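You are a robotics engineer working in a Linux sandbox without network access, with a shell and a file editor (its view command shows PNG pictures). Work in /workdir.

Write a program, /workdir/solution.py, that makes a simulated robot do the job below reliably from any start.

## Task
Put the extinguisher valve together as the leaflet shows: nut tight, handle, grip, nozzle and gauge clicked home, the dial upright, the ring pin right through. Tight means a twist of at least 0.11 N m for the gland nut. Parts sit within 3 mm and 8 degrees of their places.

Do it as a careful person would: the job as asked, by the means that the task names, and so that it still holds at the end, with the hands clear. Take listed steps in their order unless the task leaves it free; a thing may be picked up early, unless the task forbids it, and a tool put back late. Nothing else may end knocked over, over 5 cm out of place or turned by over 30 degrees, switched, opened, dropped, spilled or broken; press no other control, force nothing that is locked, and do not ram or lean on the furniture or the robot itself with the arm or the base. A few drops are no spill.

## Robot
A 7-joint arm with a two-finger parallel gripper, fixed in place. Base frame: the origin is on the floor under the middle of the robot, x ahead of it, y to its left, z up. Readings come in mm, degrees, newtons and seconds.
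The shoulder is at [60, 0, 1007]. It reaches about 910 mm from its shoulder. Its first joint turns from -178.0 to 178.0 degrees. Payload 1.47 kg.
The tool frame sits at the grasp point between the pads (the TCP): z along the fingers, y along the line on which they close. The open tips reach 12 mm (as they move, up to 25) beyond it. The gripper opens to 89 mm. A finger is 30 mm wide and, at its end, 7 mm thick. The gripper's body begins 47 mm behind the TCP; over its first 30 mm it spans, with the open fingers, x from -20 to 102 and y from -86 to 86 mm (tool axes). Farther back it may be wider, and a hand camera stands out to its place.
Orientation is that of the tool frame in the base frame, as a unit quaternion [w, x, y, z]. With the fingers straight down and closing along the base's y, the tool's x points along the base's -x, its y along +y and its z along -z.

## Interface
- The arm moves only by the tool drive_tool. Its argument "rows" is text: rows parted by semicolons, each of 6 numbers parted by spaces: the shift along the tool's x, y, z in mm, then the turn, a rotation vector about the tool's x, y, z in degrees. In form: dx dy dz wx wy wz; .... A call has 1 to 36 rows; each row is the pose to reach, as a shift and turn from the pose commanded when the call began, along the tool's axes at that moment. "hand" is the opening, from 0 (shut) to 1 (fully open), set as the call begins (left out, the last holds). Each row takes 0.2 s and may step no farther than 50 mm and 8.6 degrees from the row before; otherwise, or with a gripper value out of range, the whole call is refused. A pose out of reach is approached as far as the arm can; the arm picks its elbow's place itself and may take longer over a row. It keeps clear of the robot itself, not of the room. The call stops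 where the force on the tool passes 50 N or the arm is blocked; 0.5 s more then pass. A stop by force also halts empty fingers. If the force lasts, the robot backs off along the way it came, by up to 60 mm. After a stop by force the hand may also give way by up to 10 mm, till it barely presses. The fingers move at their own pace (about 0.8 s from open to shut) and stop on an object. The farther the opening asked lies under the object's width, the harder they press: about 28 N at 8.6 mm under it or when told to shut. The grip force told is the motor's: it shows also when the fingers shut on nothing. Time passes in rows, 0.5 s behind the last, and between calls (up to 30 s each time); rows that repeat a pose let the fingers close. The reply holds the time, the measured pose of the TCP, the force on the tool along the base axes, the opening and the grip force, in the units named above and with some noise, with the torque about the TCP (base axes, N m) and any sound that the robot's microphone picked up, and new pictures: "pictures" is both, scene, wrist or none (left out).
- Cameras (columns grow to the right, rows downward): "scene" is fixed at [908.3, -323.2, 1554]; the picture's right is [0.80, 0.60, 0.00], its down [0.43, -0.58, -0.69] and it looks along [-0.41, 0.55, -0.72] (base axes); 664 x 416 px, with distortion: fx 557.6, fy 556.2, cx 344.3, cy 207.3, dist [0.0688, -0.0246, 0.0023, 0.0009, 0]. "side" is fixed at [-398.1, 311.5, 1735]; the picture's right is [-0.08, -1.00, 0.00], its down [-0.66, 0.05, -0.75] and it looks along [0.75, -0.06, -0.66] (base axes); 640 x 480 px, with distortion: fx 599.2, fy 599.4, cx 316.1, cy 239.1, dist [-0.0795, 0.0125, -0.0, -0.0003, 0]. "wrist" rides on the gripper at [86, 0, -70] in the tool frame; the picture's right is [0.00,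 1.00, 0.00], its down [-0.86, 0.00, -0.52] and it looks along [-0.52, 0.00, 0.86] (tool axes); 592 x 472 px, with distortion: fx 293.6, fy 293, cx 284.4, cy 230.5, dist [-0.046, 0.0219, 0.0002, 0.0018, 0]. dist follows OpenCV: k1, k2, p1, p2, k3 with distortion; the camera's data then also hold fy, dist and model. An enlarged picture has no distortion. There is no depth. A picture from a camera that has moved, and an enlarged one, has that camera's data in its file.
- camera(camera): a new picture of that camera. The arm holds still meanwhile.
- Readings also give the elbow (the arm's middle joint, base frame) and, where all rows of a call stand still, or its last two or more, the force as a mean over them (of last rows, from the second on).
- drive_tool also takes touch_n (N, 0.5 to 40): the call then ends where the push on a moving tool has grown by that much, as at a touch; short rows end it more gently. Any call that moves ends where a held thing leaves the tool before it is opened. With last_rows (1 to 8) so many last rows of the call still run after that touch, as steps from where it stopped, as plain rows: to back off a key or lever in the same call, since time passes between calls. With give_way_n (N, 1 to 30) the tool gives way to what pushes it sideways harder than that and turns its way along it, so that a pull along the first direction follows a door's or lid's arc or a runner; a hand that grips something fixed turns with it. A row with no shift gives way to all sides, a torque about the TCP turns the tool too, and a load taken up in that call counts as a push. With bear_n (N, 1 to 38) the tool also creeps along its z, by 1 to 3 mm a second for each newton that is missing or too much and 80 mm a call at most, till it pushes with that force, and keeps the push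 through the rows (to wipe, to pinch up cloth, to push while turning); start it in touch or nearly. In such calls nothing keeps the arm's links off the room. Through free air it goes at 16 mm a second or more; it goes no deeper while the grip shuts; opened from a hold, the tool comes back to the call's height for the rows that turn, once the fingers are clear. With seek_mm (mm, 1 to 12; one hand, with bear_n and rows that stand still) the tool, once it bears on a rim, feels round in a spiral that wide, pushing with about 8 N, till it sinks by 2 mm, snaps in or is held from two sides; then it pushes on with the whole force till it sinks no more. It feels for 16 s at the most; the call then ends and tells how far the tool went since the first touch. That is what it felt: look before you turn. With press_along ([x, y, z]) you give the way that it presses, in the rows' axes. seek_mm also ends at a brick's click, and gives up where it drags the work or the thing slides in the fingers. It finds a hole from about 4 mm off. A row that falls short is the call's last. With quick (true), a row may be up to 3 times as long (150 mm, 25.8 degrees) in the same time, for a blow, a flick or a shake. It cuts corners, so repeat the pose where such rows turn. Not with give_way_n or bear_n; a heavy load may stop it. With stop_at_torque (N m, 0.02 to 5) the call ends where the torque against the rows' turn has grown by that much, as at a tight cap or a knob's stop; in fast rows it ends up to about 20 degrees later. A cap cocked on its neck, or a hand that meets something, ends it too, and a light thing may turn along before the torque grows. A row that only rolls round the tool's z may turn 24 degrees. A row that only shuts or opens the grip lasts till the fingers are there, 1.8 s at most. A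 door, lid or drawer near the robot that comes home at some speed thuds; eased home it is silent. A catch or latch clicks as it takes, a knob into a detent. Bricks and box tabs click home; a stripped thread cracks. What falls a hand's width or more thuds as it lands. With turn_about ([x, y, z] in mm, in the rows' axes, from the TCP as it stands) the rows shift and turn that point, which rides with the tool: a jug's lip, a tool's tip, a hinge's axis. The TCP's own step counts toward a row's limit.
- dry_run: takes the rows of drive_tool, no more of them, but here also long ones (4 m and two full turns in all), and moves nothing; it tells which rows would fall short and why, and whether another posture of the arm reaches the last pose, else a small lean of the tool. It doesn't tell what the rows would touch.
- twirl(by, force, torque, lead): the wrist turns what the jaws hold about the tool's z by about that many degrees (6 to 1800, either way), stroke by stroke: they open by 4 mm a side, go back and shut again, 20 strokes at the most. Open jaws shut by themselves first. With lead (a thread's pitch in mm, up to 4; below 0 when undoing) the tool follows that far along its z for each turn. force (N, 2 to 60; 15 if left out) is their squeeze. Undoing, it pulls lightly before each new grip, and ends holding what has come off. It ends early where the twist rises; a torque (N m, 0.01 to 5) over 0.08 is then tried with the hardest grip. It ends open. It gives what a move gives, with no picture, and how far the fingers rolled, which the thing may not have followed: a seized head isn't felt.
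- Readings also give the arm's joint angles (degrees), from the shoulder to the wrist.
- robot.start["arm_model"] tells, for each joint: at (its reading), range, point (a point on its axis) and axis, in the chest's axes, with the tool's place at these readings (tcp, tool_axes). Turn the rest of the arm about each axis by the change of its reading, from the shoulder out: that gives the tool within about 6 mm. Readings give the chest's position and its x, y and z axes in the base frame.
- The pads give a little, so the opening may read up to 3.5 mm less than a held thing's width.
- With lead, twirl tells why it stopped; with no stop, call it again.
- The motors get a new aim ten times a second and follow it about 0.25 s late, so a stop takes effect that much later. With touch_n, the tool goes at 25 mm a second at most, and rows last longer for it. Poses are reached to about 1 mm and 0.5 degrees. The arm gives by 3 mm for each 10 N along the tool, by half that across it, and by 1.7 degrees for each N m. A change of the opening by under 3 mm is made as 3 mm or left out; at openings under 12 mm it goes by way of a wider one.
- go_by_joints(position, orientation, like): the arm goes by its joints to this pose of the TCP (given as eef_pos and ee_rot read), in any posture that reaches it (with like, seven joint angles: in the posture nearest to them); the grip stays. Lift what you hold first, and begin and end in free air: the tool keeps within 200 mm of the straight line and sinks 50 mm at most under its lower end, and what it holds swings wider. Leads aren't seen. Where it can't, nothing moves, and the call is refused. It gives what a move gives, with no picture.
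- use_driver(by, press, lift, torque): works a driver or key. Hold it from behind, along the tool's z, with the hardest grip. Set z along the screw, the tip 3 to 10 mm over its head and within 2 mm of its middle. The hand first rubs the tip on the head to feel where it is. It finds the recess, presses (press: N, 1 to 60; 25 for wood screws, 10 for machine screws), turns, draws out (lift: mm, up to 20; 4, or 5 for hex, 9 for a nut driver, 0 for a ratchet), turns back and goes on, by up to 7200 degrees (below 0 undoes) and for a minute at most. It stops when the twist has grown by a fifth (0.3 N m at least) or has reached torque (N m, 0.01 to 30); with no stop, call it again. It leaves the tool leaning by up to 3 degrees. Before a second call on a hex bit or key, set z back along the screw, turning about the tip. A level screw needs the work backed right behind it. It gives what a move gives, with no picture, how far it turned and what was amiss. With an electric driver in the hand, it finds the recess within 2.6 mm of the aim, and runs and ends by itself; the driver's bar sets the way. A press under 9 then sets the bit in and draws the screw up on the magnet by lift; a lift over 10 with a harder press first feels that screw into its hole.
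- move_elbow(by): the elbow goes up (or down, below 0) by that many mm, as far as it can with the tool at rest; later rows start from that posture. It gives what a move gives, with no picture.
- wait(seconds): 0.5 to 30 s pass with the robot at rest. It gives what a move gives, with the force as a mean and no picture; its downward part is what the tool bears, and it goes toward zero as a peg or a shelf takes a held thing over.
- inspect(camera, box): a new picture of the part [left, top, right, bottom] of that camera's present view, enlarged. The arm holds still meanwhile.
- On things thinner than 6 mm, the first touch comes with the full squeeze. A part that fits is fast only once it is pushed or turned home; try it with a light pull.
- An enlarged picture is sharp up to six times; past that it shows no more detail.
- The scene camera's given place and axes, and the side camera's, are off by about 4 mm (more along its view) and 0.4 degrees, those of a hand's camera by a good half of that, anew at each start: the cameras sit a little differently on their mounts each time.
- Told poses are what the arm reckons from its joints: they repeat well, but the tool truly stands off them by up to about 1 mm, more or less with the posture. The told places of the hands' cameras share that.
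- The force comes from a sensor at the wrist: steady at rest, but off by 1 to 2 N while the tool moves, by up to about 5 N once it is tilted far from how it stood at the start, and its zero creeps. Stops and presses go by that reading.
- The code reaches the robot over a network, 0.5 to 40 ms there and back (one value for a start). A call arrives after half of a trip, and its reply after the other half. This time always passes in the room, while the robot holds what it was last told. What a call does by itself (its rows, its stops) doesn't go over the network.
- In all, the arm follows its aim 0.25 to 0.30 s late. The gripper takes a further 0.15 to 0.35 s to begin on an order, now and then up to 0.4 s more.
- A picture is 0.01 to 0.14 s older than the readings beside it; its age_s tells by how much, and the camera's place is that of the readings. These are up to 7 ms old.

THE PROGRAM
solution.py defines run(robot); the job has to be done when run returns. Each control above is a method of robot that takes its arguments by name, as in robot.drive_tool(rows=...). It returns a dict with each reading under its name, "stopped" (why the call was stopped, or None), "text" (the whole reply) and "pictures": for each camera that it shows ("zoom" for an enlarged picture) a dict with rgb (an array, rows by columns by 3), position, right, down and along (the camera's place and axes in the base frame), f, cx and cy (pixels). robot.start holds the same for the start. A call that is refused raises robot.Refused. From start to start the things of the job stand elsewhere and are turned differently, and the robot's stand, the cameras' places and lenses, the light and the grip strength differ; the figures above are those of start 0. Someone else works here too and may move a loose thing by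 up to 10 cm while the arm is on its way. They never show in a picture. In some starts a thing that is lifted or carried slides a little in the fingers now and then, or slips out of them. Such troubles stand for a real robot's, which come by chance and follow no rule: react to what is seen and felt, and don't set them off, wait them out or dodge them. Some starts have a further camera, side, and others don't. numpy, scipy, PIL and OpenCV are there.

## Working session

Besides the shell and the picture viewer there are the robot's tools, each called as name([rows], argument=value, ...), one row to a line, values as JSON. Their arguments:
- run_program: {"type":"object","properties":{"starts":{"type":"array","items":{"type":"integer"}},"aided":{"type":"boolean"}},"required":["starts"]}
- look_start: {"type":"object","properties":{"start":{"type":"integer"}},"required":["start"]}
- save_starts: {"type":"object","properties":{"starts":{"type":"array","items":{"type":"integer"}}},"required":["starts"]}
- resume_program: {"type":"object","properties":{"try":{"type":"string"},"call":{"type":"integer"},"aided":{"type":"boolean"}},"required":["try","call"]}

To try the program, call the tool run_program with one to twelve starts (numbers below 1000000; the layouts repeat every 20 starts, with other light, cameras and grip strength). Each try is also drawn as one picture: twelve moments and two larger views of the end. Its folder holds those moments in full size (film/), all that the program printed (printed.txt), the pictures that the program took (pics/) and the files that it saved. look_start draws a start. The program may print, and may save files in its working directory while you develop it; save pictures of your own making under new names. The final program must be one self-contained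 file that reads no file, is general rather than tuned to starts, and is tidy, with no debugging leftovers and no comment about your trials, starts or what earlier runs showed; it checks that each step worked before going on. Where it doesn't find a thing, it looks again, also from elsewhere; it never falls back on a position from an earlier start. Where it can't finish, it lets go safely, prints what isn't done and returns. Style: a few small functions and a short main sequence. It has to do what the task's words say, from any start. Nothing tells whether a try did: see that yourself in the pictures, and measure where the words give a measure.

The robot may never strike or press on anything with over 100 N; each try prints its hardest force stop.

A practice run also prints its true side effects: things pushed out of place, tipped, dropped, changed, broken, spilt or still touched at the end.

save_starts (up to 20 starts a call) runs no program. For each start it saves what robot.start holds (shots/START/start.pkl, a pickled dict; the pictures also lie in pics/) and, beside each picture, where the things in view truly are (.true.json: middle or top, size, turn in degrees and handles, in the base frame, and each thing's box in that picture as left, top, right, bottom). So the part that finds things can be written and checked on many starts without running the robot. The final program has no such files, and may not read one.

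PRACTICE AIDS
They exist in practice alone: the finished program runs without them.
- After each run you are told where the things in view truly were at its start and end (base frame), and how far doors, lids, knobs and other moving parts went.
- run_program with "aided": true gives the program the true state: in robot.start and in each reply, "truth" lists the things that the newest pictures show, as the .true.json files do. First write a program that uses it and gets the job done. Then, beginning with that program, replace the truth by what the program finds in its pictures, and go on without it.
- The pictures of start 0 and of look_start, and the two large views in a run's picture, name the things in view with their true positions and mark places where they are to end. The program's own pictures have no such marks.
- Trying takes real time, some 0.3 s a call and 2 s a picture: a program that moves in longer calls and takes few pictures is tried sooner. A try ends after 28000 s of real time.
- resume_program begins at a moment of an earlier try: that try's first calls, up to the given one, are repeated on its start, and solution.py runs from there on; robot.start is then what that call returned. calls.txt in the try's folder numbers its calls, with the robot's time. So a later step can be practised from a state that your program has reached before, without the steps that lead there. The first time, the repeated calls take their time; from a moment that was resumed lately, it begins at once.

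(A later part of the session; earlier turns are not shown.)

```bash
cd /workdir; cat src/1_*.py src/2_*.py
```

```text
"""Assemble the extinguisher valve in the leaflet's order.

Every thing is a small solid model, found by matching its edges in pictures of the wrist camera.
Grasps are chosen by checking the hand against those models and against the arm's reach.
Lengths are in mm, angles in degrees, poses are 4 x 4 matrices in the robot's base frame.
"""
from contextlib import suppress
from copy import copy
from dataclasses import dataclass, replace
from functools import cached_property, lru_cache
from itertools import chain, product

import cv2
import numpy as np
from scipy.linalg import block_diag
from scipy.optimize import linear_sum_assignment
from scipy.spatial import ConvexHull
from scipy.spatial.transform import Rotation

X, Y, Z = np.eye(3)
SAME = np.eye(4)
COLOURS = ("blue", "red", "green", "gold", "dark", "bright", "wood")


class Trouble(Exception):
    """A step did not work out."""


class Refusal(Trouble):
    """The robot would not make a move."""


class Lost(Trouble):
    """Trying the step again would not help."""


# ---------------------------------------------------------------- poses

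def norm(v):
    return np.sqrt(np.square(v).sum(-1))


def unit(v):
    return np.asarray(v, float) / (norm(v)[..., None] + 1e-12)


def pose(R=np.eye(3), p=(0, 0, 0)):
    T = np.eye(4)
    T[:3, :3], T[:3, 3] = R, p
    return T


def shift(v):
    return pose(p=v)


def nudge(d):
    """Pose from a shift and a rotation vector."""
    return pose(Rotation.from_rotvec(d[3:], degrees=True).as_matrix(), d[:3])


def twist(T):
    """Shift and rotation vector of a pose."""
    return np.r_[T[:3, 3], Rotation.from_matrix(T[:3, :3]).as_rotvec(degrees=True)]


def turn(axis, angle):
    return nudge(np.r_[0, 0, 0, unit(axis) * angle])


def frame(z, x, p=(0, 0, 0)):
    z = unit(z)
    y = unit(np.cross(z, x))
    return pose(np.column_stack([np.cross(y, z), y, z]), p)


def inv(T):
    return pose(T[:3, :3].T, -T[:3, :3].T @ T[:3, 3])


def apply(T, points):
    return np.asarray(points) @ T[:3, :3].T + T[:3, 3]


def heading(azimuth, elevation=0):
    a, e = np.radians([azimuth, elevation])
    return np.array([np.cos(a) * np.cos(e), np.sin(a) * np.cos(e), np.sin(e)])


def angle(a, b):
    return np.degrees(np.arccos(np.clip(np.dot(unit(a), unit(b)), -1, 1)))


def spins(step, end=360):
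    return [turn(Z, a) for a in np.arange(0, end, step)]


def around(axis, count):
    F = frame(axis, np.eye(3)[np.argmin(np.abs(axis))])
    a = (np.arange(count) + .5) * 2 * np.pi / count
    return np.outer(np.cos(a), F[:3, 0]) + np.outer(np.sin(a), F[:3, 1])


def grid(xs, ys, z=0.):
    return np.array([(x, y, z) for x in xs for y in ys], float)


# ---------------------------------------------------------------- solid models

def rect(x0, x1, y0, y1, bevel=0):
    if not bevel:
        return [(x0, y0), (x1, y0), (x1, y1), (x0, y1)]
    return [(x0 + bevel, y0), (x1 - bevel, y0), (x1, y0 + bevel), (x1, y1 - bevel),
            (x1 - bevel, y1), (x0 + bevel, y1), (x0, y1 - bevel), (x0, y0 + bevel)]


class Shape:
    """Convex solids with the edges and colours that a camera sees of them."""

    def __init__(self, pitch=1.5):
        self.pitch = pitch
        self.edges = np.zeros((0, 8))      # point, tangent, radius of a round outline, its slope
        self.cloud = np.zeros((0, 3))
        self.solids = []
        self.painted, self.colours = np.zeros((0, 3)), np.zeros(0, int)

    def add(self, points, tangent, radius=0., slope=0.):
        for side in (1, -1) if np.any(radius) else (1,):
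            one = side * np.ones(len(points))
            rows = np.column_stack([points, np.broadcast_to(tangent, points.shape), one * radius, one * slope])
            self.edges = np.vstack([self.edges, rows])

    def line(self, a, b, r0=0., r1=0.):
        a, b = np.array(a, float), np.array(b, float)
        count = int(norm(b - a) / self.pitch)
        t = (np.arange(count) + .5) / max(count, 1)
        self.add(a + np.outer(t, b - a), unit(b - a), r0 + t * (r1 - r0), (r1 - r0) / norm(b - a))
        return self

    def path(self, *points):
            self.line(a, b)
        return self

    def circle(self, centre, axis, radius, tube=0.):
        out = around(axis, max(12, int(2 * np.pi * radius / self.pitch)))
        self.add(centre + radius * out, np.cross(axis, out), tube)
        if tube:
            self.cloud = np.vstack([self.cloud] + [centre + radius * out + tube * d for d in (out, axis, -axis)])
        return self

    def solid(self, foot, top):
        planes = ConvexHull(np.vstack([foot, top])).equations
        self.solids.append(planes[np.unique(planes.round(3), axis=0, return_index=True)[1]])
        ends = [(c, np.roll(c, 1, 0)) for c in (foot, top)] + [(foot, top)]
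        lines = [np.linspace(a, b, int(norm(b - a) / (2.5 * self.pitch)) + 1, endpoint=False)
                 for starts, stops in ends for a, b in zip(starts, stops)]
        self.cloud = np.vstack([self.cloud, (foot + top).mean(0) / 2] + lines)

    def prism(self, outline, low, high, axis=2):
        foot, top = (np.insert(np.array(outline, float), axis, v, axis=1) for v in (low, high))
        self.solid(foot, top)
        self.path(*foot, foot[0]).path(*top, top[0])
        for a, b in zip(foot, top):
            self.line(a, b)
        return self

    def cone(self, z0, r0, z1, r1, rims=(0, 1), origin=(0, 0, 0), axis=Z):
        ends = [(origin + axis * z0, r0), (origin + axis * z1, r1)]
        self.solid(*(c + r * around(axis, 14) for c, r in ends))
        self.line(ends[0][0], ends[1][0], r0, r1)
        for i in rims:
            self.circle(ends[i][0], axis, ends[i][1])
        return self

    def paint(self, colour, points):
        self.painted = np.vstack([self.painted, points])
        self.colours = np.r_[self.colours, [COLOURS.index(colour)] * len(points)]
        return self

    @cached_property
    def planes(self):
        most = max(map(len, self.solids))
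        return np.array([np.resize(s, (most, 4)) for s in self.solids], np.float32).transpose(1, 0, 2)

    @cached_property
    def middle(self):
        return (self.cloud.min(0) + self.cloud.max(0)) / 2

    @cached_property
    def radius(self):
        return norm(self.cloud - self.middle).max()

    def heights(self, points):
        """Height of each point over each face: faces x solids x points."""
        return self.planes[..., :3] @ points.T.astype(np.float32) + self.planes[..., 3:]

    def contains(self, points):
        return self.heights(points).max(0).min(0) < 0

    def distances(self, points, moves, within):
        """Least distance to the points, up to `within`, after each of some moves of them all."""
        reach = within + norm(moves).max()
        heights = self.heights(points[norm(points - self.middle) < self.radius + reach])
        solids, near = np.nonzero(heights.max(0) < reach)
        rises = self.planes[..., :3] @ moves.T.astype(np.float32)
        return (heights[:, solids, near, None] + rises[:, solids]).max(0).min(0, initial=within)

    def hides(self, points, eye, shrink):
        start = self.heights(points) + shrink
        rate = self.heights(eye[None]) + shrink - start
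        t = -start / np.where(np.abs(rate) < 1e-6, 1e-6, rate)
        enter = np.maximum(np.where(rate < 0, t, 0).max(0), 0)
        return (enter < np.where(rate >= 0, t, 1 - 18 / norm(eye - points)).min(0)).any(0)

    def outline(self, eye, most):
        edges = self.edges[np.linspace(0, len(self.edges) - 1, min(most, len(self.edges))).astype(int)]
        side = unit(np.cross(edges[:, 3:6], eye - edges[:, :3]))
        return edges[:, :3] + edges[:, 6:7] * side, edges[:, 3:6] + edges[:, 7:8] * side


def bottom(shape, T):
    return (shape.cloud @ T[2, :3]).min() + T[2, 3]


def foremost(shape, T, way):
    """The middle of what stands out farthest in a direction on a placed shape."""
    cloud = apply(T, shape.cloud)
    return cloud[cloud @ way > (cloud @ way).max() - 1].mean(0)


def clearances(shape, T, moves, others, within):
    """Least gap, up to `within`, between other placed shapes and a placed shape after each of some moves."""
    gaps = np.full(len(moves), float(within))
    for other, U in others:
        D = inv(U) @ T
        if norm(apply(D, shape.middle) - other.middle) < shape.radius + other.radius + within + norm(moves).max():
            gaps = np.minimum(gaps, other.distances(apply(D, shape.cloud), moves @ U[:3, :3], within))
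            gaps = np.minimum(gaps, shape.distances(apply(inv(D), other.cloud), -moves @ T[:3, :3], within))
    return gaps


def clearance(shape, T, others, within=30.):
    return clearances(shape, T, np.zeros((1, 3)), others, within)[0]
# ---------------------------------------------------------------- the hand and the things

FULL_OPENING = 89.
CAMERA = frame([-.5177, 0, .8555], Y, [86, 0, -70])


def tip_reach(opening):
    """How far the finger tips stand beyond the TCP: the fingers swing on links."""
    return np.sqrt(55 ** 2 - (opening / 2 - 8.8) ** 2) - 29.6


@lru_cache(None)
def hand_shape(opening, sweep=0):
    """The hand at an opening, with the room that its fingers take to open by `sweep` more."""
    shape, tip = Shape(4), tip_reach(opening)
    inner, outer, elbow = opening / 2, (opening + sweep) / 2, 52 + .385 * (opening + sweep)
    for k in (1, -1):
        shape.prism(rect(k * inner, k * (outer + 7), tip - 20, tip), -15, 15, 0)
        link = [(inner, tip - 20), (outer + 13, tip - 20), (outer + 20, tip - 42),
                (elbow, -38), (elbow, -62), (inner, -62)]
        shape.prism([(k * y, z) for y, z in link], -16, 16, 0)
    shape.pitch = 10
    shape.prism([(-20, -47), (20, -47), (38, -140), (-38, -140)], -52, 52, 1)
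    shape.prism(rect(-62, -25, -130, -85), -20, 20, 1)
    shape.prism([(70, -79), (102, -60), (116, -85), (86, -104)], -18, 18, 1)
    shape.prism([(90, -85), (98, -95), (38, -135), (30, -125)], -6, 6, 1)
    return shape.prism(rect(-50, 50, -50, 50, 29), -290, -140)


def body_shape():
    """The valve body on its jig: x towards the nozzle's port, the gauge's port towards -y."""
    shape = Shape(3).prism(rect(-49.6, 49.6, -39.7, 39.7), 0, 9.8).prism(rect(-71.9, 71.9, -11.9, 11.9), 0, 3.7)
    shape.pitch = 2
    shape.cone(10, 19, 35, 19, [1]).cone(35, 15.5, 45, 15.5, []).prism(rect(-20, 20, -18, 18, 3), 45, 77)
    shape.prism(rect(-15, 15, -14, 14, 1.5), 76, 87.5).cone(87, 11, 98.3, 11, [1]).circle(98.6 * Z, Z, 8.4)
    for axis, face in ((X, 30), (-Y, 28)):
        shape.cone(17, 9.5, face - .3, 9.5, [1], 60 * Z, axis).circle(60 * Z + (face - 1.4) * axis, axis, 4.8)
    shape.paint("blue", grid((-42, -25, 25, 42), (-15, 0, 15, 32), 10)).paint("blue", grid((-54, 54), (-8, 8), 4))
    brass = [(0, -17.5, 72), (19.5, 0, 72), (0, 17.5, 60), (-19.5, 0, 60), (13, 0, 88), (-13, 0, 88)]
    return shape.paint("gold", brass)


def holder_shape():
    """The parts' holder, with a peg at both ends because they are hard to tell apart."""
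    shape = Shape(4).prism(rect(-55, 55, -85, 85, 4), 0, 17.8)
    for k in (1, -1):
        shape.solid(*((30 * k, 60 * k, z) + 4 * around(Z, 8) for z in (17, 25)))
    return shape.paint("dark", grid((-47, 0, 47), (-77, -30, 30, 77), 18))


def leaflet_shape():
    """The leaflet on its stand, from the middle of its lower edge backwards."""
    shape = Shape(10).path((-210, 60, 105), (-210, 0, 0), (210, 0, 0), (210, 60, 105))
    shape.solid(*(np.array([(x, 0, 0), (x, 200, 0), (x, 165, 275), (x, 150, 275)]) for x in (-212, 212)))
    shape.paint("bright", grid(range(-200, 201, 25), (3,), 7))
    return shape.paint("wood", grid(range(-200, 201, 50), (-10,))).paint("wood", grid((-222, 222), (-5, 0, 5)))


def spring_shape():
    shape = Shape(1).cone(.5, 6.9, 23.5, 6.9).circle(.5 * Z, Z, 5.1).circle(23.5 * Z, Z, 5.1)
    shape.paint("bright", [6.9 * d + z * Z for z in (6, 12, 18) for d in around(Z, 10)])
    return shape.paint("bright", [6 * d + z * Z for z in (.5, 23.5) for d in around(Z, 8)])


def stem_shape():
    shape = Shape(1).cone(0, 4, 9, 4, [0]).cone(9, 7.8, 12.4, 7.8).cone(12.4, 7.9, 16, 7.9, [1])
    shape.cone(16, 4, 42.7, 4, []).cone(42.7, 4, 44, 2.8, [1])
    shape.paint("dark", 7.8 * around(Z, 8) + 10.5 * Z)
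    return shape.paint("gold", [4 * d + z * Z for z in (22, 30, 38) for d in around(Z, 8)])


def nut_shape():
    shape = Shape(1.2).cone(0, 13.3, 16, 13.3).circle(16 * Z, Z, 4.9).circle(0 * Z, Z, 10.8)
    rings = (9, 16), (13.3, 5), (13.3, 11), (12, 0)
    return shape.paint("bright", [r * d + z * Z for r, z in rings for d in around(Z, 10)])


def bonnet_shape():
    """A part of the job next door that looks much like the nut."""
    shape = Shape(1.5).cone(0, 15.5, 18, 15.5).circle(18 * Z, Z, 4.2)
    return shape.paint("bright", 10 * around(Z, 8) + 18 * Z)


def handle_shape():
    shape = Shape(2).prism(rect(-20.9, 25, -18.6, 18.6), 0, 11.8).prism(rect(-89, -20.9, .5, 9.8), -9.4, 9.4, 1)
    cheek = [(-20.9, 11.8), (25, 11.8), (25, 48.3), (19.2, 54), (-15.1, 54), (-20.9, 48.3)]
    for k in (1, -1):
        shape.prism(cheek, 15.8 * k, 18.8 * k, 1).circle(np.array([-12, 18.8 * k, 42]), Y, 3)
        shape.paint("dark", [(x, 18.8 * k, z) for x in (-14, 2, 18) for z in (8, 28, 48)])
        shape.paint("dark", [(x, 9.4 * k, 5) for x in range(-84, -25, 11)])
    shape.paint("dark", grid(range(-84, -25, 11), (0,), 10))
    return shape.cone(-16, 3, 16, 3, [], (20, 0, 46.5), Y)


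def grip_shape():
    """The notch's edges count double, since they tell which side is up."""
    core = [(-103, 3), (5, 3), (8.6, 12), (4.7, 15.9), (-35, 15.9), (-104.2, 8.8), (-106.8, 6.2)]
    flank = [(-106.6, 0), (8.4, 0), (8.2, 11), (4.1, 14.6), (-35, 14.6), (-103.6, 7.5), (-106.3, 5.2)]
    shape = Shape(2).prism(core, -12.6, 12.6, 1).prism(flank, -13.9, 13.9, 1)
    for y in (-13.9, 13.9):
        x = 3.6 * np.sign(y)
        shape.path((x, y, 0), (x, -y, 0), (x, y, 0), (x, y, 3), (-x, y, 3), (-x, y, 0))
        shape.paint("red", [(x, y, 5) for x in range(-100, 0, 19)])
    for x in range(-100, 5, 20):
        shape.paint("red", grid((x,), (-9, 9), min(15.8, 19.7 + .1 * x))).paint("red", grid((x,), (-9, 9), 0))
    return shape


def pin_shape():
    """The rod's edges count double, since they alone tell which way the pin points."""
    shape = Shape(1.2).cone(0, 1.9, 45.3, 1.9, []).line(0 * Z, 45.3 * Z, 1.9, 1.9).circle(59.5 * Z, Y, 12.8, 1.5)
    return shape.paint("gold", 12.8 * around(Y, 12) + 59.5 * Z)


def dial_shape():
    """The lines on the gauge's face, from its middle. They tell its turn even where the case is placed a little off."""
    shape = Shape(.8).path(*(11.4 * heading(a) for a in np.linspace(20, 160, 29))).circle(-1.55 * Y, Z, 1.85)
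    shape.solid(*(9 * around(Z, 8) - depth * Z for depth in (5, 1)))
    for a in np.linspace(20, 160, 4):
        shape.line(1.5 * heading(a), 11 * heading(a))
    return shape


def gauge_shape():
    """The dial faces +z, with the green field towards +y."""
    shape = Shape(1.2).cone(0, 3.3, 1.2, 4.5).cone(1.2, 4.5, 9, 4.5, [1])
    shape.cone(9, 13.5, 10.5, 15, [0]).cone(10.5, 15, 23.5, 15).cone(23.5, 15, 25, 13.6, [1])
    dial = 25 * Z
    shape.path(*(dial + 11.4 * heading(a) for a in np.linspace(20, 160, 19)))
    for a in (20, 66.7, 113.3):
        shape.line(dial + 2.5 * heading(a), dial + 11 * heading(a))
    for colour, a in (("gold", 43), ("green", 90), ("red", 137)):
        shape.paint(colour, [dial + 8 * heading(a - 7), dial + 8 * heading(a + 7)])
    shape.paint("bright", [dial + 7 * heading(a) for a in (230, 270, 310)]).paint("bright", 15 * around(Z, 12) + 17 * Z)
    return shape.paint("gold", [*4.5 * around(Z, 6) + 4 * Z, 0 * Z]).paint("bright", 10 * around(Z, 8) + 9 * Z)


def nozzle_shape():
    shape = Shape(1.2).cone(0, 3.2, 1.2, 4.4, [0]).cone(1.2, 4.4, 9, 4.4, []).cone(9, 8, 19, 8, [0])
    shape.cone(19, 8, 20.8, 6.8, []).cone(20.8, 6.8, 55.2, 11.5, [1]).circle(55.2 * Z, Z, 9.7)
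    rings = (8, 14), (8.1, 30), (9.4, 40), (10.8, 50)
    return shape.paint("dark", [r * d + z * Z for r, z in rings for d in around(Z, 7)])


BODY, HOLDER, LEAFLET, DIAL = body_shape(), holder_shape(), leaflet_shape(), dial_shape()
UPRIGHT = Shape(4).cone(10, 19, 45, 19).prism(rect(-20, 30, -28, 18, 5), 45, 77).cone(77, 16, 99, 11)
SOCKETS = grid((-30, 30), (-60, 0, 60))
```

```bash
cd /workdir; cat src/3_*.py src/4_*.py
```

```text
# ---------------------------------------------------------------- pictures

BINS = 8
WOOD = np.array([120, 100, 73])


def ramp(x, zero, one):
    return np.clip((x - zero) / (one - zero), 0, 1)


def told_pose(picture):
    return frame(picture["along"], picture["right"], picture["position"])


class View:
    """An undistorted picture with its camera's pose and whatever of the hand may hide things in it."""

    def __init__(self, picture, mount=SAME, screens=(), wood=WOOD):
        self.rgb, self.f, self.centre = picture["rgb"], picture["f"], np.array([picture["cx"], picture["cy"]])
        if "dist" in picture:
            K = np.array([[self.f, 0, self.centre[0]], [0, self.f, self.centre[1]], [0, 0, 1]])
            self.rgb = cv2.undistort(self.rgb, K, np.array(picture["dist"], float))
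        self.told = told_pose(picture)
        self.T = self.told @ mount
        self.screens, self.wood = list(screens), wood
        self.size = np.array(self.rgb.shape[1::-1])
        self.cache = {}

    @property
    def eye(self):
        return self.T[:3, 3]

    @property
    def lens(self):
        return np.array([[self.f, 0, self.centre[0]], [0, self.f, self.centre[1]], [0, 0, 1]]) @ self.T[:3, :3].T

    def project(self, points):
        local = (points - self.eye) @ self.T[:3, :3]
        return self.centre + self.f * local[..., :2] / np.maximum(local[..., 2:], 1), local[..., 2]

    def covers(self, points, margin=3):
        uv = self.project(points)[0]
        return ((uv > margin) & (uv < self.size - 1 - margin)).all(-1)

    def sees(self, points, others=()):
        seen = self.covers(points)
        for shape, T in [*self.screens, *others]:
            seen[seen] = ~shape.hides(apply(inv(T), points[seen]), apply(inv(T), self.eye), -.7)
        return seen

    @cached_property
    def clear(self):
        """Map of the pixels that no screen takes up."""
        columns, rows = self.size // 8
        pixels = grid(np.arange(columns) + .5, np.arange(rows) + .5, 1) * [*self.size / (columns, rows), 1]
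        seen = self.sees(self.eye + 900 * pixels @ np.linalg.inv(self.lens).T).reshape(columns, rows).T
        return cv2.resize(np.uint8(seen), (self.size + 1) // 2, interpolation=cv2.INTER_NEAREST)

    def read(self, image, points):
        """A map's values at the points, and 0 beyond its borders."""
        u, v = np.rint(self.project(points)[0] / 2).astype(int).T
        return image[np.clip(v, 0, image.shape[0] - 1), np.clip(u, 0, image.shape[1] - 1)] * self.covers(points)

    def on_plane(self, uv, z):
        ray = self.T[:3, :3] @ np.r_[(uv - self.centre) / self.f, 1]
        return self.eye + ray * (z - self.eye[2]) / ray[2]

    def smooth(self, sigma, low=(0, 0), high=(None, None)):
        piece = self.rgb[low[1]:high[1], low[0]:high[0]]
        return cv2.GaussianBlur(np.sqrt(piece + np.float32(8)), (0, 0), max(1, sigma))

    def sample(self, uv, sigma):
        low = np.maximum(uv.min((0, 1)) - 3 * sigma - 3, 0).astype(int)
        image = self.smooth(sigma, low, (uv.max((0, 1)) + 3 * sigma + 4).astype(int))
        return cv2.remap(image, np.float32(uv - low), None, cv2.INTER_LINEAR, borderMode=cv2.BORDER_REPLICATE)

    def colours(self):
        """How much each pixel looks like each of COLOURS, judged against the bench's wood."""
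        r, g, b = np.log((self.smooth(1) ** 2 - 6) / np.float32(self.wood + 2)).transpose(2, 0, 1)
        blue, red, gold = ramp(b - r, .72, .92), ramp(r - g, .25, .55), ramp(g - b, .15, .4)
        grey = ramp(b - r, .25, .42) * (1 - blue)
        wood = ramp(b - r, .32, .2) * (1 - red) * (1 - gold)
        dark = np.maximum(grey * ramp(g, -.1, -.35), ramp(g, -.7, -1) * (1 - red) * (1 - blue))
        green = ramp(g - r, .35, .6) * ramp(g - b, -.3, -.1)
        return [blue, red, green, gold * (1 - red), dark, grey * ramp(g, -.35, -.1), wood]

    def evidence(self, slack):
        """Maps in per cent at half size: how near an edge of each direction lies, then how near each colour."""
        slack = int(np.clip(round(1.5 ** round(np.log(slack) / np.log(1.5))), 2, 17))
        if slack not in self.cache:
            image = self.smooth(slack / 3)
            gx, gy = (cv2.Sobel(image, -1, *d) * max(1, slack / 3) / 8 for d in ((1, 0), (0, 1)))
            strength = ramp(np.sqrt((gx * gx + gy * gy).sum(2)), .05, .25)
            direction = np.arctan2(2 * (gx * gy).sum(2), (gx * gx - gy * gy).sum(2))
            disc = cv2.getStructuringElement(cv2.MORPH_ELLIPSE, (2 * (slack // 2) + 1,) * 2)
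            edges = (strength * ramp(np.cos(direction - 2 * np.pi * k / BINS), .5, .9) for k in range(BINS))
            edges = np.array([cv2.GaussianBlur(cv2.dilate(m, disc), (0, 0), slack / 3)[::2, ::2] for m in edges])
            colours = [cv2.dilate(m, disc)[::2, ::2] for m in self.colours()]
            self.cache[slack] = np.int8(100 * np.concatenate([edges - .5 * np.roll(edges, BINS // 2, 0), colours]))
        return self.cache[slack]


def visible_edges(shape, T, view, most=2000):
    """Points of the edges that the shape turns to the camera, and the edges' normals in the picture."""
    eye = apply(inv(T), view.eye)
    points, tangents = shape.outline(eye, most)
    front = ~shape.hides(points, eye, .3)
    points, tangents = apply(T, points[front]), tangents[front] @ T[:3, :3].T
    uv, depth = view.project(points)
    along = view.project(points + tangents)[0] - uv
    keep = norm(along) * depth / view.f > .25
    return points[keep], unit(along[keep])[:, ::-1] * [1, -1]


def match_edges(shape, T, view, reach, others):
    """For each visible edge point: its place, its plane's normal, the way to the picture's edge and its strength."""
    points, normals = visible_edges(shape, T, view)
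    seen = view.sees(points, others)
    points, normals = points[seen], normals[seen]
    if not len(points):
        return points, points, np.zeros(0), np.zeros(0)
    uv, depth = view.project(points)
    scale = view.f / np.median(depth)
    step = max(reach * scale, 2.5) / 8
    line = uv[:, None] + step * np.arange(-10, 11)[:, None] * normals[:, None]
    aside = max(1.5, .35 * scale) * normals[:, None, ::-1] * [1, -1]
    profile = view.sample(np.vstack([line - aside, line, line + aside]), .7 * step).reshape(3, -1, 21, 3).mean(0)
    slope = norm(profile[:, 2:] - profile[:, :-2]) * max(1, .7 * step) / (2 * step)
    before, here, after = slope[:, :-2], slope[:, 1:-1], slope[:, 2:]
    peaks = (here > before) & (here >= after)
    best = (peaks * np.sqrt(here) * np.exp(-.7 * (np.arange(-8, 9) / 8) ** 2)).argmax(1)
    a, b, c, found = (v[np.arange(len(best)), best] for v in (before, here, after, peaks))
    offset = step * (best - 8 + np.clip(.5 * (a - c) / np.minimum(a - 2 * b + c, -1e-6), -.5, .5))
    planes = np.column_stack([normals, -(normals * (uv - view.centre)).sum(1) / view.f]) @ view.T[:3, :3].T
    return points, planes, offset * depth / view.f, found * ramp(b, .04, .24)


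def motion_rows(points, planes, F):
    """How the points move along the plane normals under small shifts and turns of frame F."""
    n = planes @ F[:3, :3]
    return np.hstack([n, np.radians(np.cross(apply(inv(F), points), n))])


def fit(shape, T, views, play, others=(), axes=None, reaches=(2.5, 1.7, 1.2, .8, .5, .5), mount_play=None,
        tolerance=.4):
    """Refine a pose by its edges; `play` is its uncertainty along and about `axes` (else the base's, at its middle).

    Each of several views may be a little off by itself. With `mount_play` their common camera mount is refined too.
    Returns the pose and the share of edges found.
    """
    F = shift(apply(T, shape.middle)) if axes is None else axes
    plays = np.r_[play, mount_play or [0] * 6, [.7 * (len(views) > 1)] * 2 * len(views)]
    prior = np.diag(.5 / np.maximum(plays, 1e-3)) ** 2
    start, moved, x = T, [copy(v) for v in views], np.zeros(len(plays))
    for reach in reaches:
        matches = [match_edges(shape, T, v, reach, others) for v in moved]
        cameras = [-motion_rows(*m[:2], v.T) for m, v in zip(matches, moved)]
        J = np.hstack([np.vstack([motion_rows(*m[:2], F) for m in matches]), np.vstack(cameras),
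                       block_diag(*(rows[:, :2] for rows in cameras))])
        offset, strength = (np.concatenate([m[i] for m in matches]) for i in (2, 3))
        share = np.concatenate([np.full(len(m[2]), 16 / max(len(m[2]), 40)) for m in matches])
        step = np.zeros(len(x))
        for _ in range(6):
            weight = share * strength / (1 + ((offset - J @ step) / (reach / 3)) ** 2)
            step = np.linalg.solve(J.T * weight @ J + prior, J.T @ (weight * offset) - prior @ x)
        x += step
        T = F @ nudge(x[:6]) @ inv(F) @ start
        for view, given, own in zip(moved, views, x[12:].reshape(-1, 2)):
            view.T = given.T @ nudge(x[6:12]) @ shift([*own, 0])
    for view in views if mount_play else ():
        view.T = view.T @ nudge(x[6:12])
    return T, (strength * (np.abs(offset - J @ step) < tolerance)).sum() / max(len(offset), 20)


def edge_marks(shape, T, view):
    """Edge points of a placed shape, and the evidence map in which each should score."""
    points, normals = visible_edges(shape, T, view, 150)
    return points, np.round(np.arctan2(normals[:, 1], normals[:, 0]) * BINS / np.pi).astype(int) % BINS


def colour_marks(shape, T, view):
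    """Painted points of a placed shape and their maps. Bright metal mirrors the bench except near its top."""
    points, bright = apply(T, shape.painted), shape.colours == COLOURS.index("bright")
    mirroring = bright & (points[:, 2] < points[bright, 2].max(initial=-np.inf) - 4)
    front = ~shape.hides(shape.painted, apply(inv(T), view.eye), .6) & ~mirroring
    return points[front], BINS + shape.colours[front]


def support(marks, shape, T, spots, views, slack):
    """How well the views bear out the marks of the shape at pose T, shifted to each of some close-lying spots."""
    middle, total, weight = spots.mean(0), np.zeros(len(spots)), np.zeros(len(spots))
    for view in views:
        points, kinds = marks(shape, shift(middle) @ T, view)
        if len(points):
            maps = view.evidence(slack * view.f / norm(middle + T[:3, 3] - view.eye))
            rays, moves = (np.float32(view.lens @ p.T) for p in (points - view.eye, spots - middle))
            u, v, w = rays[:, None] + moves[..., None]
            u, v = u / (2 * w), v / (2 * w)
            inside = cv2.remap(view.clear, u, v, cv2.INTER_NEAREST)
            stacked = maps.reshape(-1, maps.shape[2])
            values = cv2.remap(stacked, u, v + np.float32(kinds * maps.shape[1]), cv2.INTER_NEAREST)
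            total += (values * inside).mean(1) / 100
            weight += inside.mean(1)
    return total / np.maximum(weight + .03, .8)


def matched(shape, T, views, play, others=(), axes=None, slack=2.4):
    """A pose fitted to the views, and how well its edges and colours then agree with them."""
    T, edges = fit(shape, T, views, play, others, axes, tolerance=slack / 4)
    colours = support(colour_marks, shape, pose(T[:3, :3]), T[None, :3, 3], views, slack / 2)[0]
    return T, .65 * edges + .35 * colours * ramp(edges, .1, .4)


def best_match(shape, starts, views, play, others=(), axes=None):
    """The best match from several starting poses. That from the first stands unless another is clearly better."""
    matches = [matched(shape, T, views, play, others, axes) for T in starts]
    return max(matches, key=lambda match: match[1] + .06 * (match is matches[0]))


def scores(shape, T, spots, views, slack):
    """Edges and colours together; the edges are tried only where the colours fit."""
    marks = support(colour_marks, shape, T, spots, views, slack) / 3
    likely = marks > .15
    if likely.any():
        marks[likely] += support(edge_marks, shape, T, spots[likely], views, slack) * 2 / 3
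    return marks


def search(shape, poses, spots, views, slack, count=6):
    """The best few distinct placements among the poses shifted to the spots, as (score, pose)."""
    if not len(spots):
        return []
    found = []
    tiles = np.unique(np.floor((spots[:, :2] - spots[:, :2].min(0)) / 80), axis=0, return_inverse=True)[1].ravel()
    for near in (spots[tiles == tile] for tile in range(tiles.max() + 1)):
        tops = near + 15 * Z
        askance = [angle(tops.mean(0) - v.eye, v.T[:3, 2]) - 40 * v.read(v.clear, tops).mean() for v in views]
        facing = [views[i] for i in np.argsort(askance, kind="stable")]
        for T in poses:
            marks = scores(shape, T, near, facing[:3 + int(shape.radius > 200)], slack)
            found += [(marks[i], shift(near[i]) @ T) for i in np.argsort(-marks)[:6] if marks[i] > .3]
    best = []
    for mark, T in sorted(found, key=lambda f: -f[0]):
        if all(norm(apply(T, shape.middle) - apply(U, shape.middle)) > 15 for _, U in best):
            best.append((mark, T))
            if len(best) == count:
                break
    return best


# ---------------------------------------------------------------- the arm

class Chain:
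    """The arm's kinematics, for many postures at once."""

    def __init__(self, start):
        model, chest = start["arm_model"], pose(np.array(start["chest axes"]).T, start["chest position"])
        self.zero, (self.low, self.high) = np.array(model["at"]), np.array(model["range"]).T
        self.points, self.axes = apply(chest, model["point"]), unit(model["axis"]) @ chest[:3, :3].T
        self.tool = chest @ pose(np.array(model["tool_axes"]).T, model["tcp"])
        self.shoulder = self.points[0]

    def forward(self, q):
        """Tool poses, and a point and the direction of each joint's axis."""
        T, (points, axes) = np.tile(SAME, (len(q), 1, 1)), np.zeros((2, len(q), 7, 3))
        turns = Rotation.from_rotvec(((q - self.zero)[..., None] * self.axes).reshape(-1, 3), degrees=True)
        for i, R in enumerate(turns.as_matrix().reshape(-1, 7, 3, 3).swapaxes(0, 1)):
            axes[:, i], points[:, i] = T[:, :3, :3] @ self.axes[i], T[:, :3, :3] @ self.points[i] + T[:, :3, 3]
            T[:, :3, :3] = T[:, :3, :3] @ R
            T[:, :3, 3] = points[:, i] - T[:, :3, :3] @ self.points[i]
        return T @ self.tool, points, axes

    def solve(self, goals, q, rounds=30, wrap=False):
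        """Postures near q that reach the goals, and whether each does."""
        goals, q = np.array(goals), np.array(np.broadcast_to(q, (len(goals), 7)), float)
        for _ in range(rounds):
            T, points, axes = self.forward(q)
            off = Rotation.from_matrix(goals[:, :3, :3] @ T[:, :3, :3].swapaxes(1, 2)).as_rotvec()
            error = np.hstack([(goals[:, :3, 3] - T[:, :3, 3]) / 300, off])
            J = np.concatenate([np.cross(axes, T[:, None, :3, 3] - points) / 300, axes], 2)
            step = np.degrees(J @ np.linalg.solve(J.swapaxes(1, 2) @ J + 1e-3 * np.eye(6), error[..., None]))[..., 0]
            q += step * np.minimum(1, 25 / (np.abs(step).max(1, keepdims=True) + 1e-9))
            if wrap:
                q[:, 6] = (q[:, 6] + 180) % 360 - 180
            q = np.clip(q, self.low, self.high)
        return q, np.abs(error).max(1) < 2e-3

    def strain(self, q, table):
        """Cost of postures: infinite at the joints' ends, with a flipped wrist, a low arm or near the column."""
        T, points, _ = self.forward(q)
        room = np.minimum(q - self.low, self.high - q).min(1)
        hand = [T[:, :3, 3], points[:, 4], T[:, :3, :3] @ CAMERA[:3, 3] + T[:, :3, 3], T[:, :3, 3] - 260 * T[:, :3, 2]]
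        column = np.min([norm((p - self.shoulder)[:, :2]) for p in hand], 0)
        cost = (q[:, 2] / 70) ** 2 + (q[:, 4] / 120) ** 2 + 2 * ramp(room, 35, 12) + 2 * ramp(q[:, 3], 65, 35)
        cost += 2.5 * ramp(q[:, 5], 25, 3) + 4 * ramp(np.abs(q[:, 0]), 100, 135) + 4 * ramp(q[:, 3], 150, 166)
        high = (points[:, 3, 2] > self.shoulder[2]) & (points[:, 4:, 2].min(1) > table + 85)
        good = high & (room > 12) & (q[:, 3] > 35) & (q[:, 3] < 166) & (q[:, 5] > 3) & (column > 165)
        return np.where(good, cost + 2 * ramp(column, 240, 165), np.inf)

    def postures(self, goals, table):
        """The easiest posture for each goal, and its strain."""
        goals = np.array(goals)
        wrist = goals[:, :3, 3] - 250 * goals[:, :3, 2] - self.shoulder
        seeds = np.array([(0, 15, 0, 100, 0, 60, 0), (0, 15, 0, 100, 70, 50, -90), (0, 15, 0, 100, -70, 50, 90)], float)
        seeds = seeds[:, None].repeat(len(goals), 1)
        seeds[..., 0] = np.degrees(np.arctan2(wrist[:, 1], wrist[:, 0]))
        q, reached = self.solve(np.tile(goals, (len(seeds), 1, 1)), seeds.reshape(-1, 7), wrap=True)
        strain = np.where(reached, self.strain(q, table), np.inf).reshape(len(seeds), -1)
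        best = strain.argmin(0), np.arange(len(goals))
        return q.reshape(seeds.shape)[best], strain[best]


class Arm:
    """The robot's controls in terms of base-frame poses."""

    def __init__(self, robot):
        self.robot, self.reading, self.chain = robot, robot.start, Chain(robot.start)
        self.aim, self.mount, self.wood, self.clicked = self.T, SAME, WOOD, False

    @property
    def T(self):
        return pose(Rotation.from_quat(np.roll(self.reading["ee_rot"], -1)).as_matrix(), self.reading["eef_pos"])

    @property
    def q(self):
        return np.array(self.reading["joint angles"])

    @property
    def opening(self):
        return self.reading["gripper_width"]

    @property
    def force(self):
        return np.array(self.reading.get("mean force", self.reading["force"]))

    def call(self, control, **arguments):
        try:
            reply = getattr(self.robot, control)(**arguments)
        except self.robot.Refused as refusal:
            raise Refusal(f"{control} was refused: {refusal}") from None
        heard = str(reply.get("heard"))
        self.clicked = (self.clicked or "snap" in heard) and "pop" not in heard
        if "gripper_width" in reply:
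            self.reading = reply
        return reply

    def line(self, T, step=40., rest=0, opening=None, **options):
        """Go straight to T in rows of at most `step`, then stand for `rest` rows. True if nothing stopped it."""
        way = twist(inv(self.aim) @ T)
        count = max(1, int(np.ceil(max(norm(way[:3]) / step, norm(way[3:]) / min(8, step)))))
        if count + rest > 36:
            halfway = self.aim @ nudge(way / 2)
            return self.line(halfway, step, 0, opening, **options) and self.line(T, step, rest, **options)
        rows = ";".join(" ".join(f"{v:.3f}" for v in way * min(1, (i + 1) / count)) for i in range(count + rest))
        if opening is not None:
            options["hand"] = float(np.clip(opening / FULL_OPENING, 0, 1))
        stopped = self.call("drive_tool", rows=rows, **options)["stopped"]
        self.aim = self.T if stopped else T
        return not stopped

    def home_in(self, T):
        """Go straight to T and take out half of what the arm then lacks of it; the rest is scatter."""
        self.line(T, 15, 1)
        lack = twist(inv(self.T) @ T)
        if np.abs(lack).max() > .5:
            self.line(self.aim @ nudge(lack / 2), 15, 1)

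    def advance(self, way, length, **guard):
        """Go so far along a direction from where the arm aims. Returns how much of it was left."""
        start = self.T[:3, 3]
        self.line(shift(length * way) @ self.aim, 3 if guard else 15, 1, **guard)
        return length - (self.T[:3, 3] - start) @ way

    def lower(self, length):
        """Go down to a light touch, twice over because the sensor's noise can feign one. Returns the length left."""
        return self.advance(-Z, self.advance(-Z, length, touch_n=2.5), touch_n=2.5)

    def seek(self, way):
        """Bear lightly along a direction and feel round for an opening."""
        along, still = (way @ self.T[:3, :3]).tolist(), ";".join(["0 0 0 0 0 0"] * 3)
        if not self.call("drive_tool", rows=still, bear_n=8, seek_mm=4, press_along=along)["stopped"]:
            self.aim = self.T
            self.advance(way, 4, touch_n=1)
        self.aim = self.T

    def probe(self, way):
        """Touch at a few spots close round the present one, and end before the one that lies deepest."""
        touches = [self.T]
        for aside in 1.2 * around(way, 5):
            self.line(shift(aside - 2.5 * way) @ touches[0], 15, 1)
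            self.advance(way, 6, touch_n=2)
            touches.append(self.T)
        self.line(shift(-2.5 * way) @ max(touches, key=lambda T: T[:3, 3] @ way), 15, 1)

    def press(self, way, length, most, idle):
        """Push on up to a click, a length or a force over `idle`, giving way to side loads. Returns the force."""
        start = self.T[:3, 3]
        for _ in range(25):
            load, gone = self.force - idle, self.T[:3, 3] - start
            if self.clicked or -load @ way > most or gone @ way > length:
                break
            aside = .2 * load - .7 * gone
            if not self.line(shift(2.5 * way + aside - aside @ way * way) @ self.aim, rest=2):
                break
        self.line(self.T)
        return -load @ way

    def fingers(self, opening):
        self.line(self.aim, opening=opening)

    def glide(self, T, **guard):
        if not self.line(T, 30, **guard) or norm(self.T[:3, 3] - T[:3, 3]) > 5:
            self.aim = self.T
            raise Trouble("the hand was held up on its way")

    def swing(self, way, q):
        """Go by the joints to the last pose of a way, in posture q; if refused, follow the way in straight moves."""
        position, orientation = way[-1][:3, 3], np.roll(Rotation.from_matrix(way[-1][:3, :3]).as_quat(), 1)
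        try:
            self.call("go_by_joints", position=position.tolist(), orientation=orientation.tolist(), like=q.tolist())
            self.aim = self.T
        except Refusal:
            for T in way[2::3]:
                self.glide(T, touch_n=10)

    def picture(self, point, radius):
        """An enlarged picture of the wrist camera that takes in a ball about the point."""
        lens, local = self.robot.start["pictures"]["wrist"], apply(inv(self.T @ CAMERA @ self.mount), point)
        size = np.array(lens["rgb"].shape[1::-1])
        half = size * np.clip(lens["f"] * radius / max(local[2], 1) / size[1], 1 / 12, .49)
        middle = np.clip([lens["cx"], lens["cy"]] + lens["f"] * local[:2] / max(local[2], 1), half, size - half)
        reply = self.call("inspect", camera="wrist", box=[int(v) for v in np.r_[middle - half, middle + half]])
        return View(reply["pictures"]["zoom"], self.mount, [(hand_shape(round(self.opening)), self.T)], self.wood)
```

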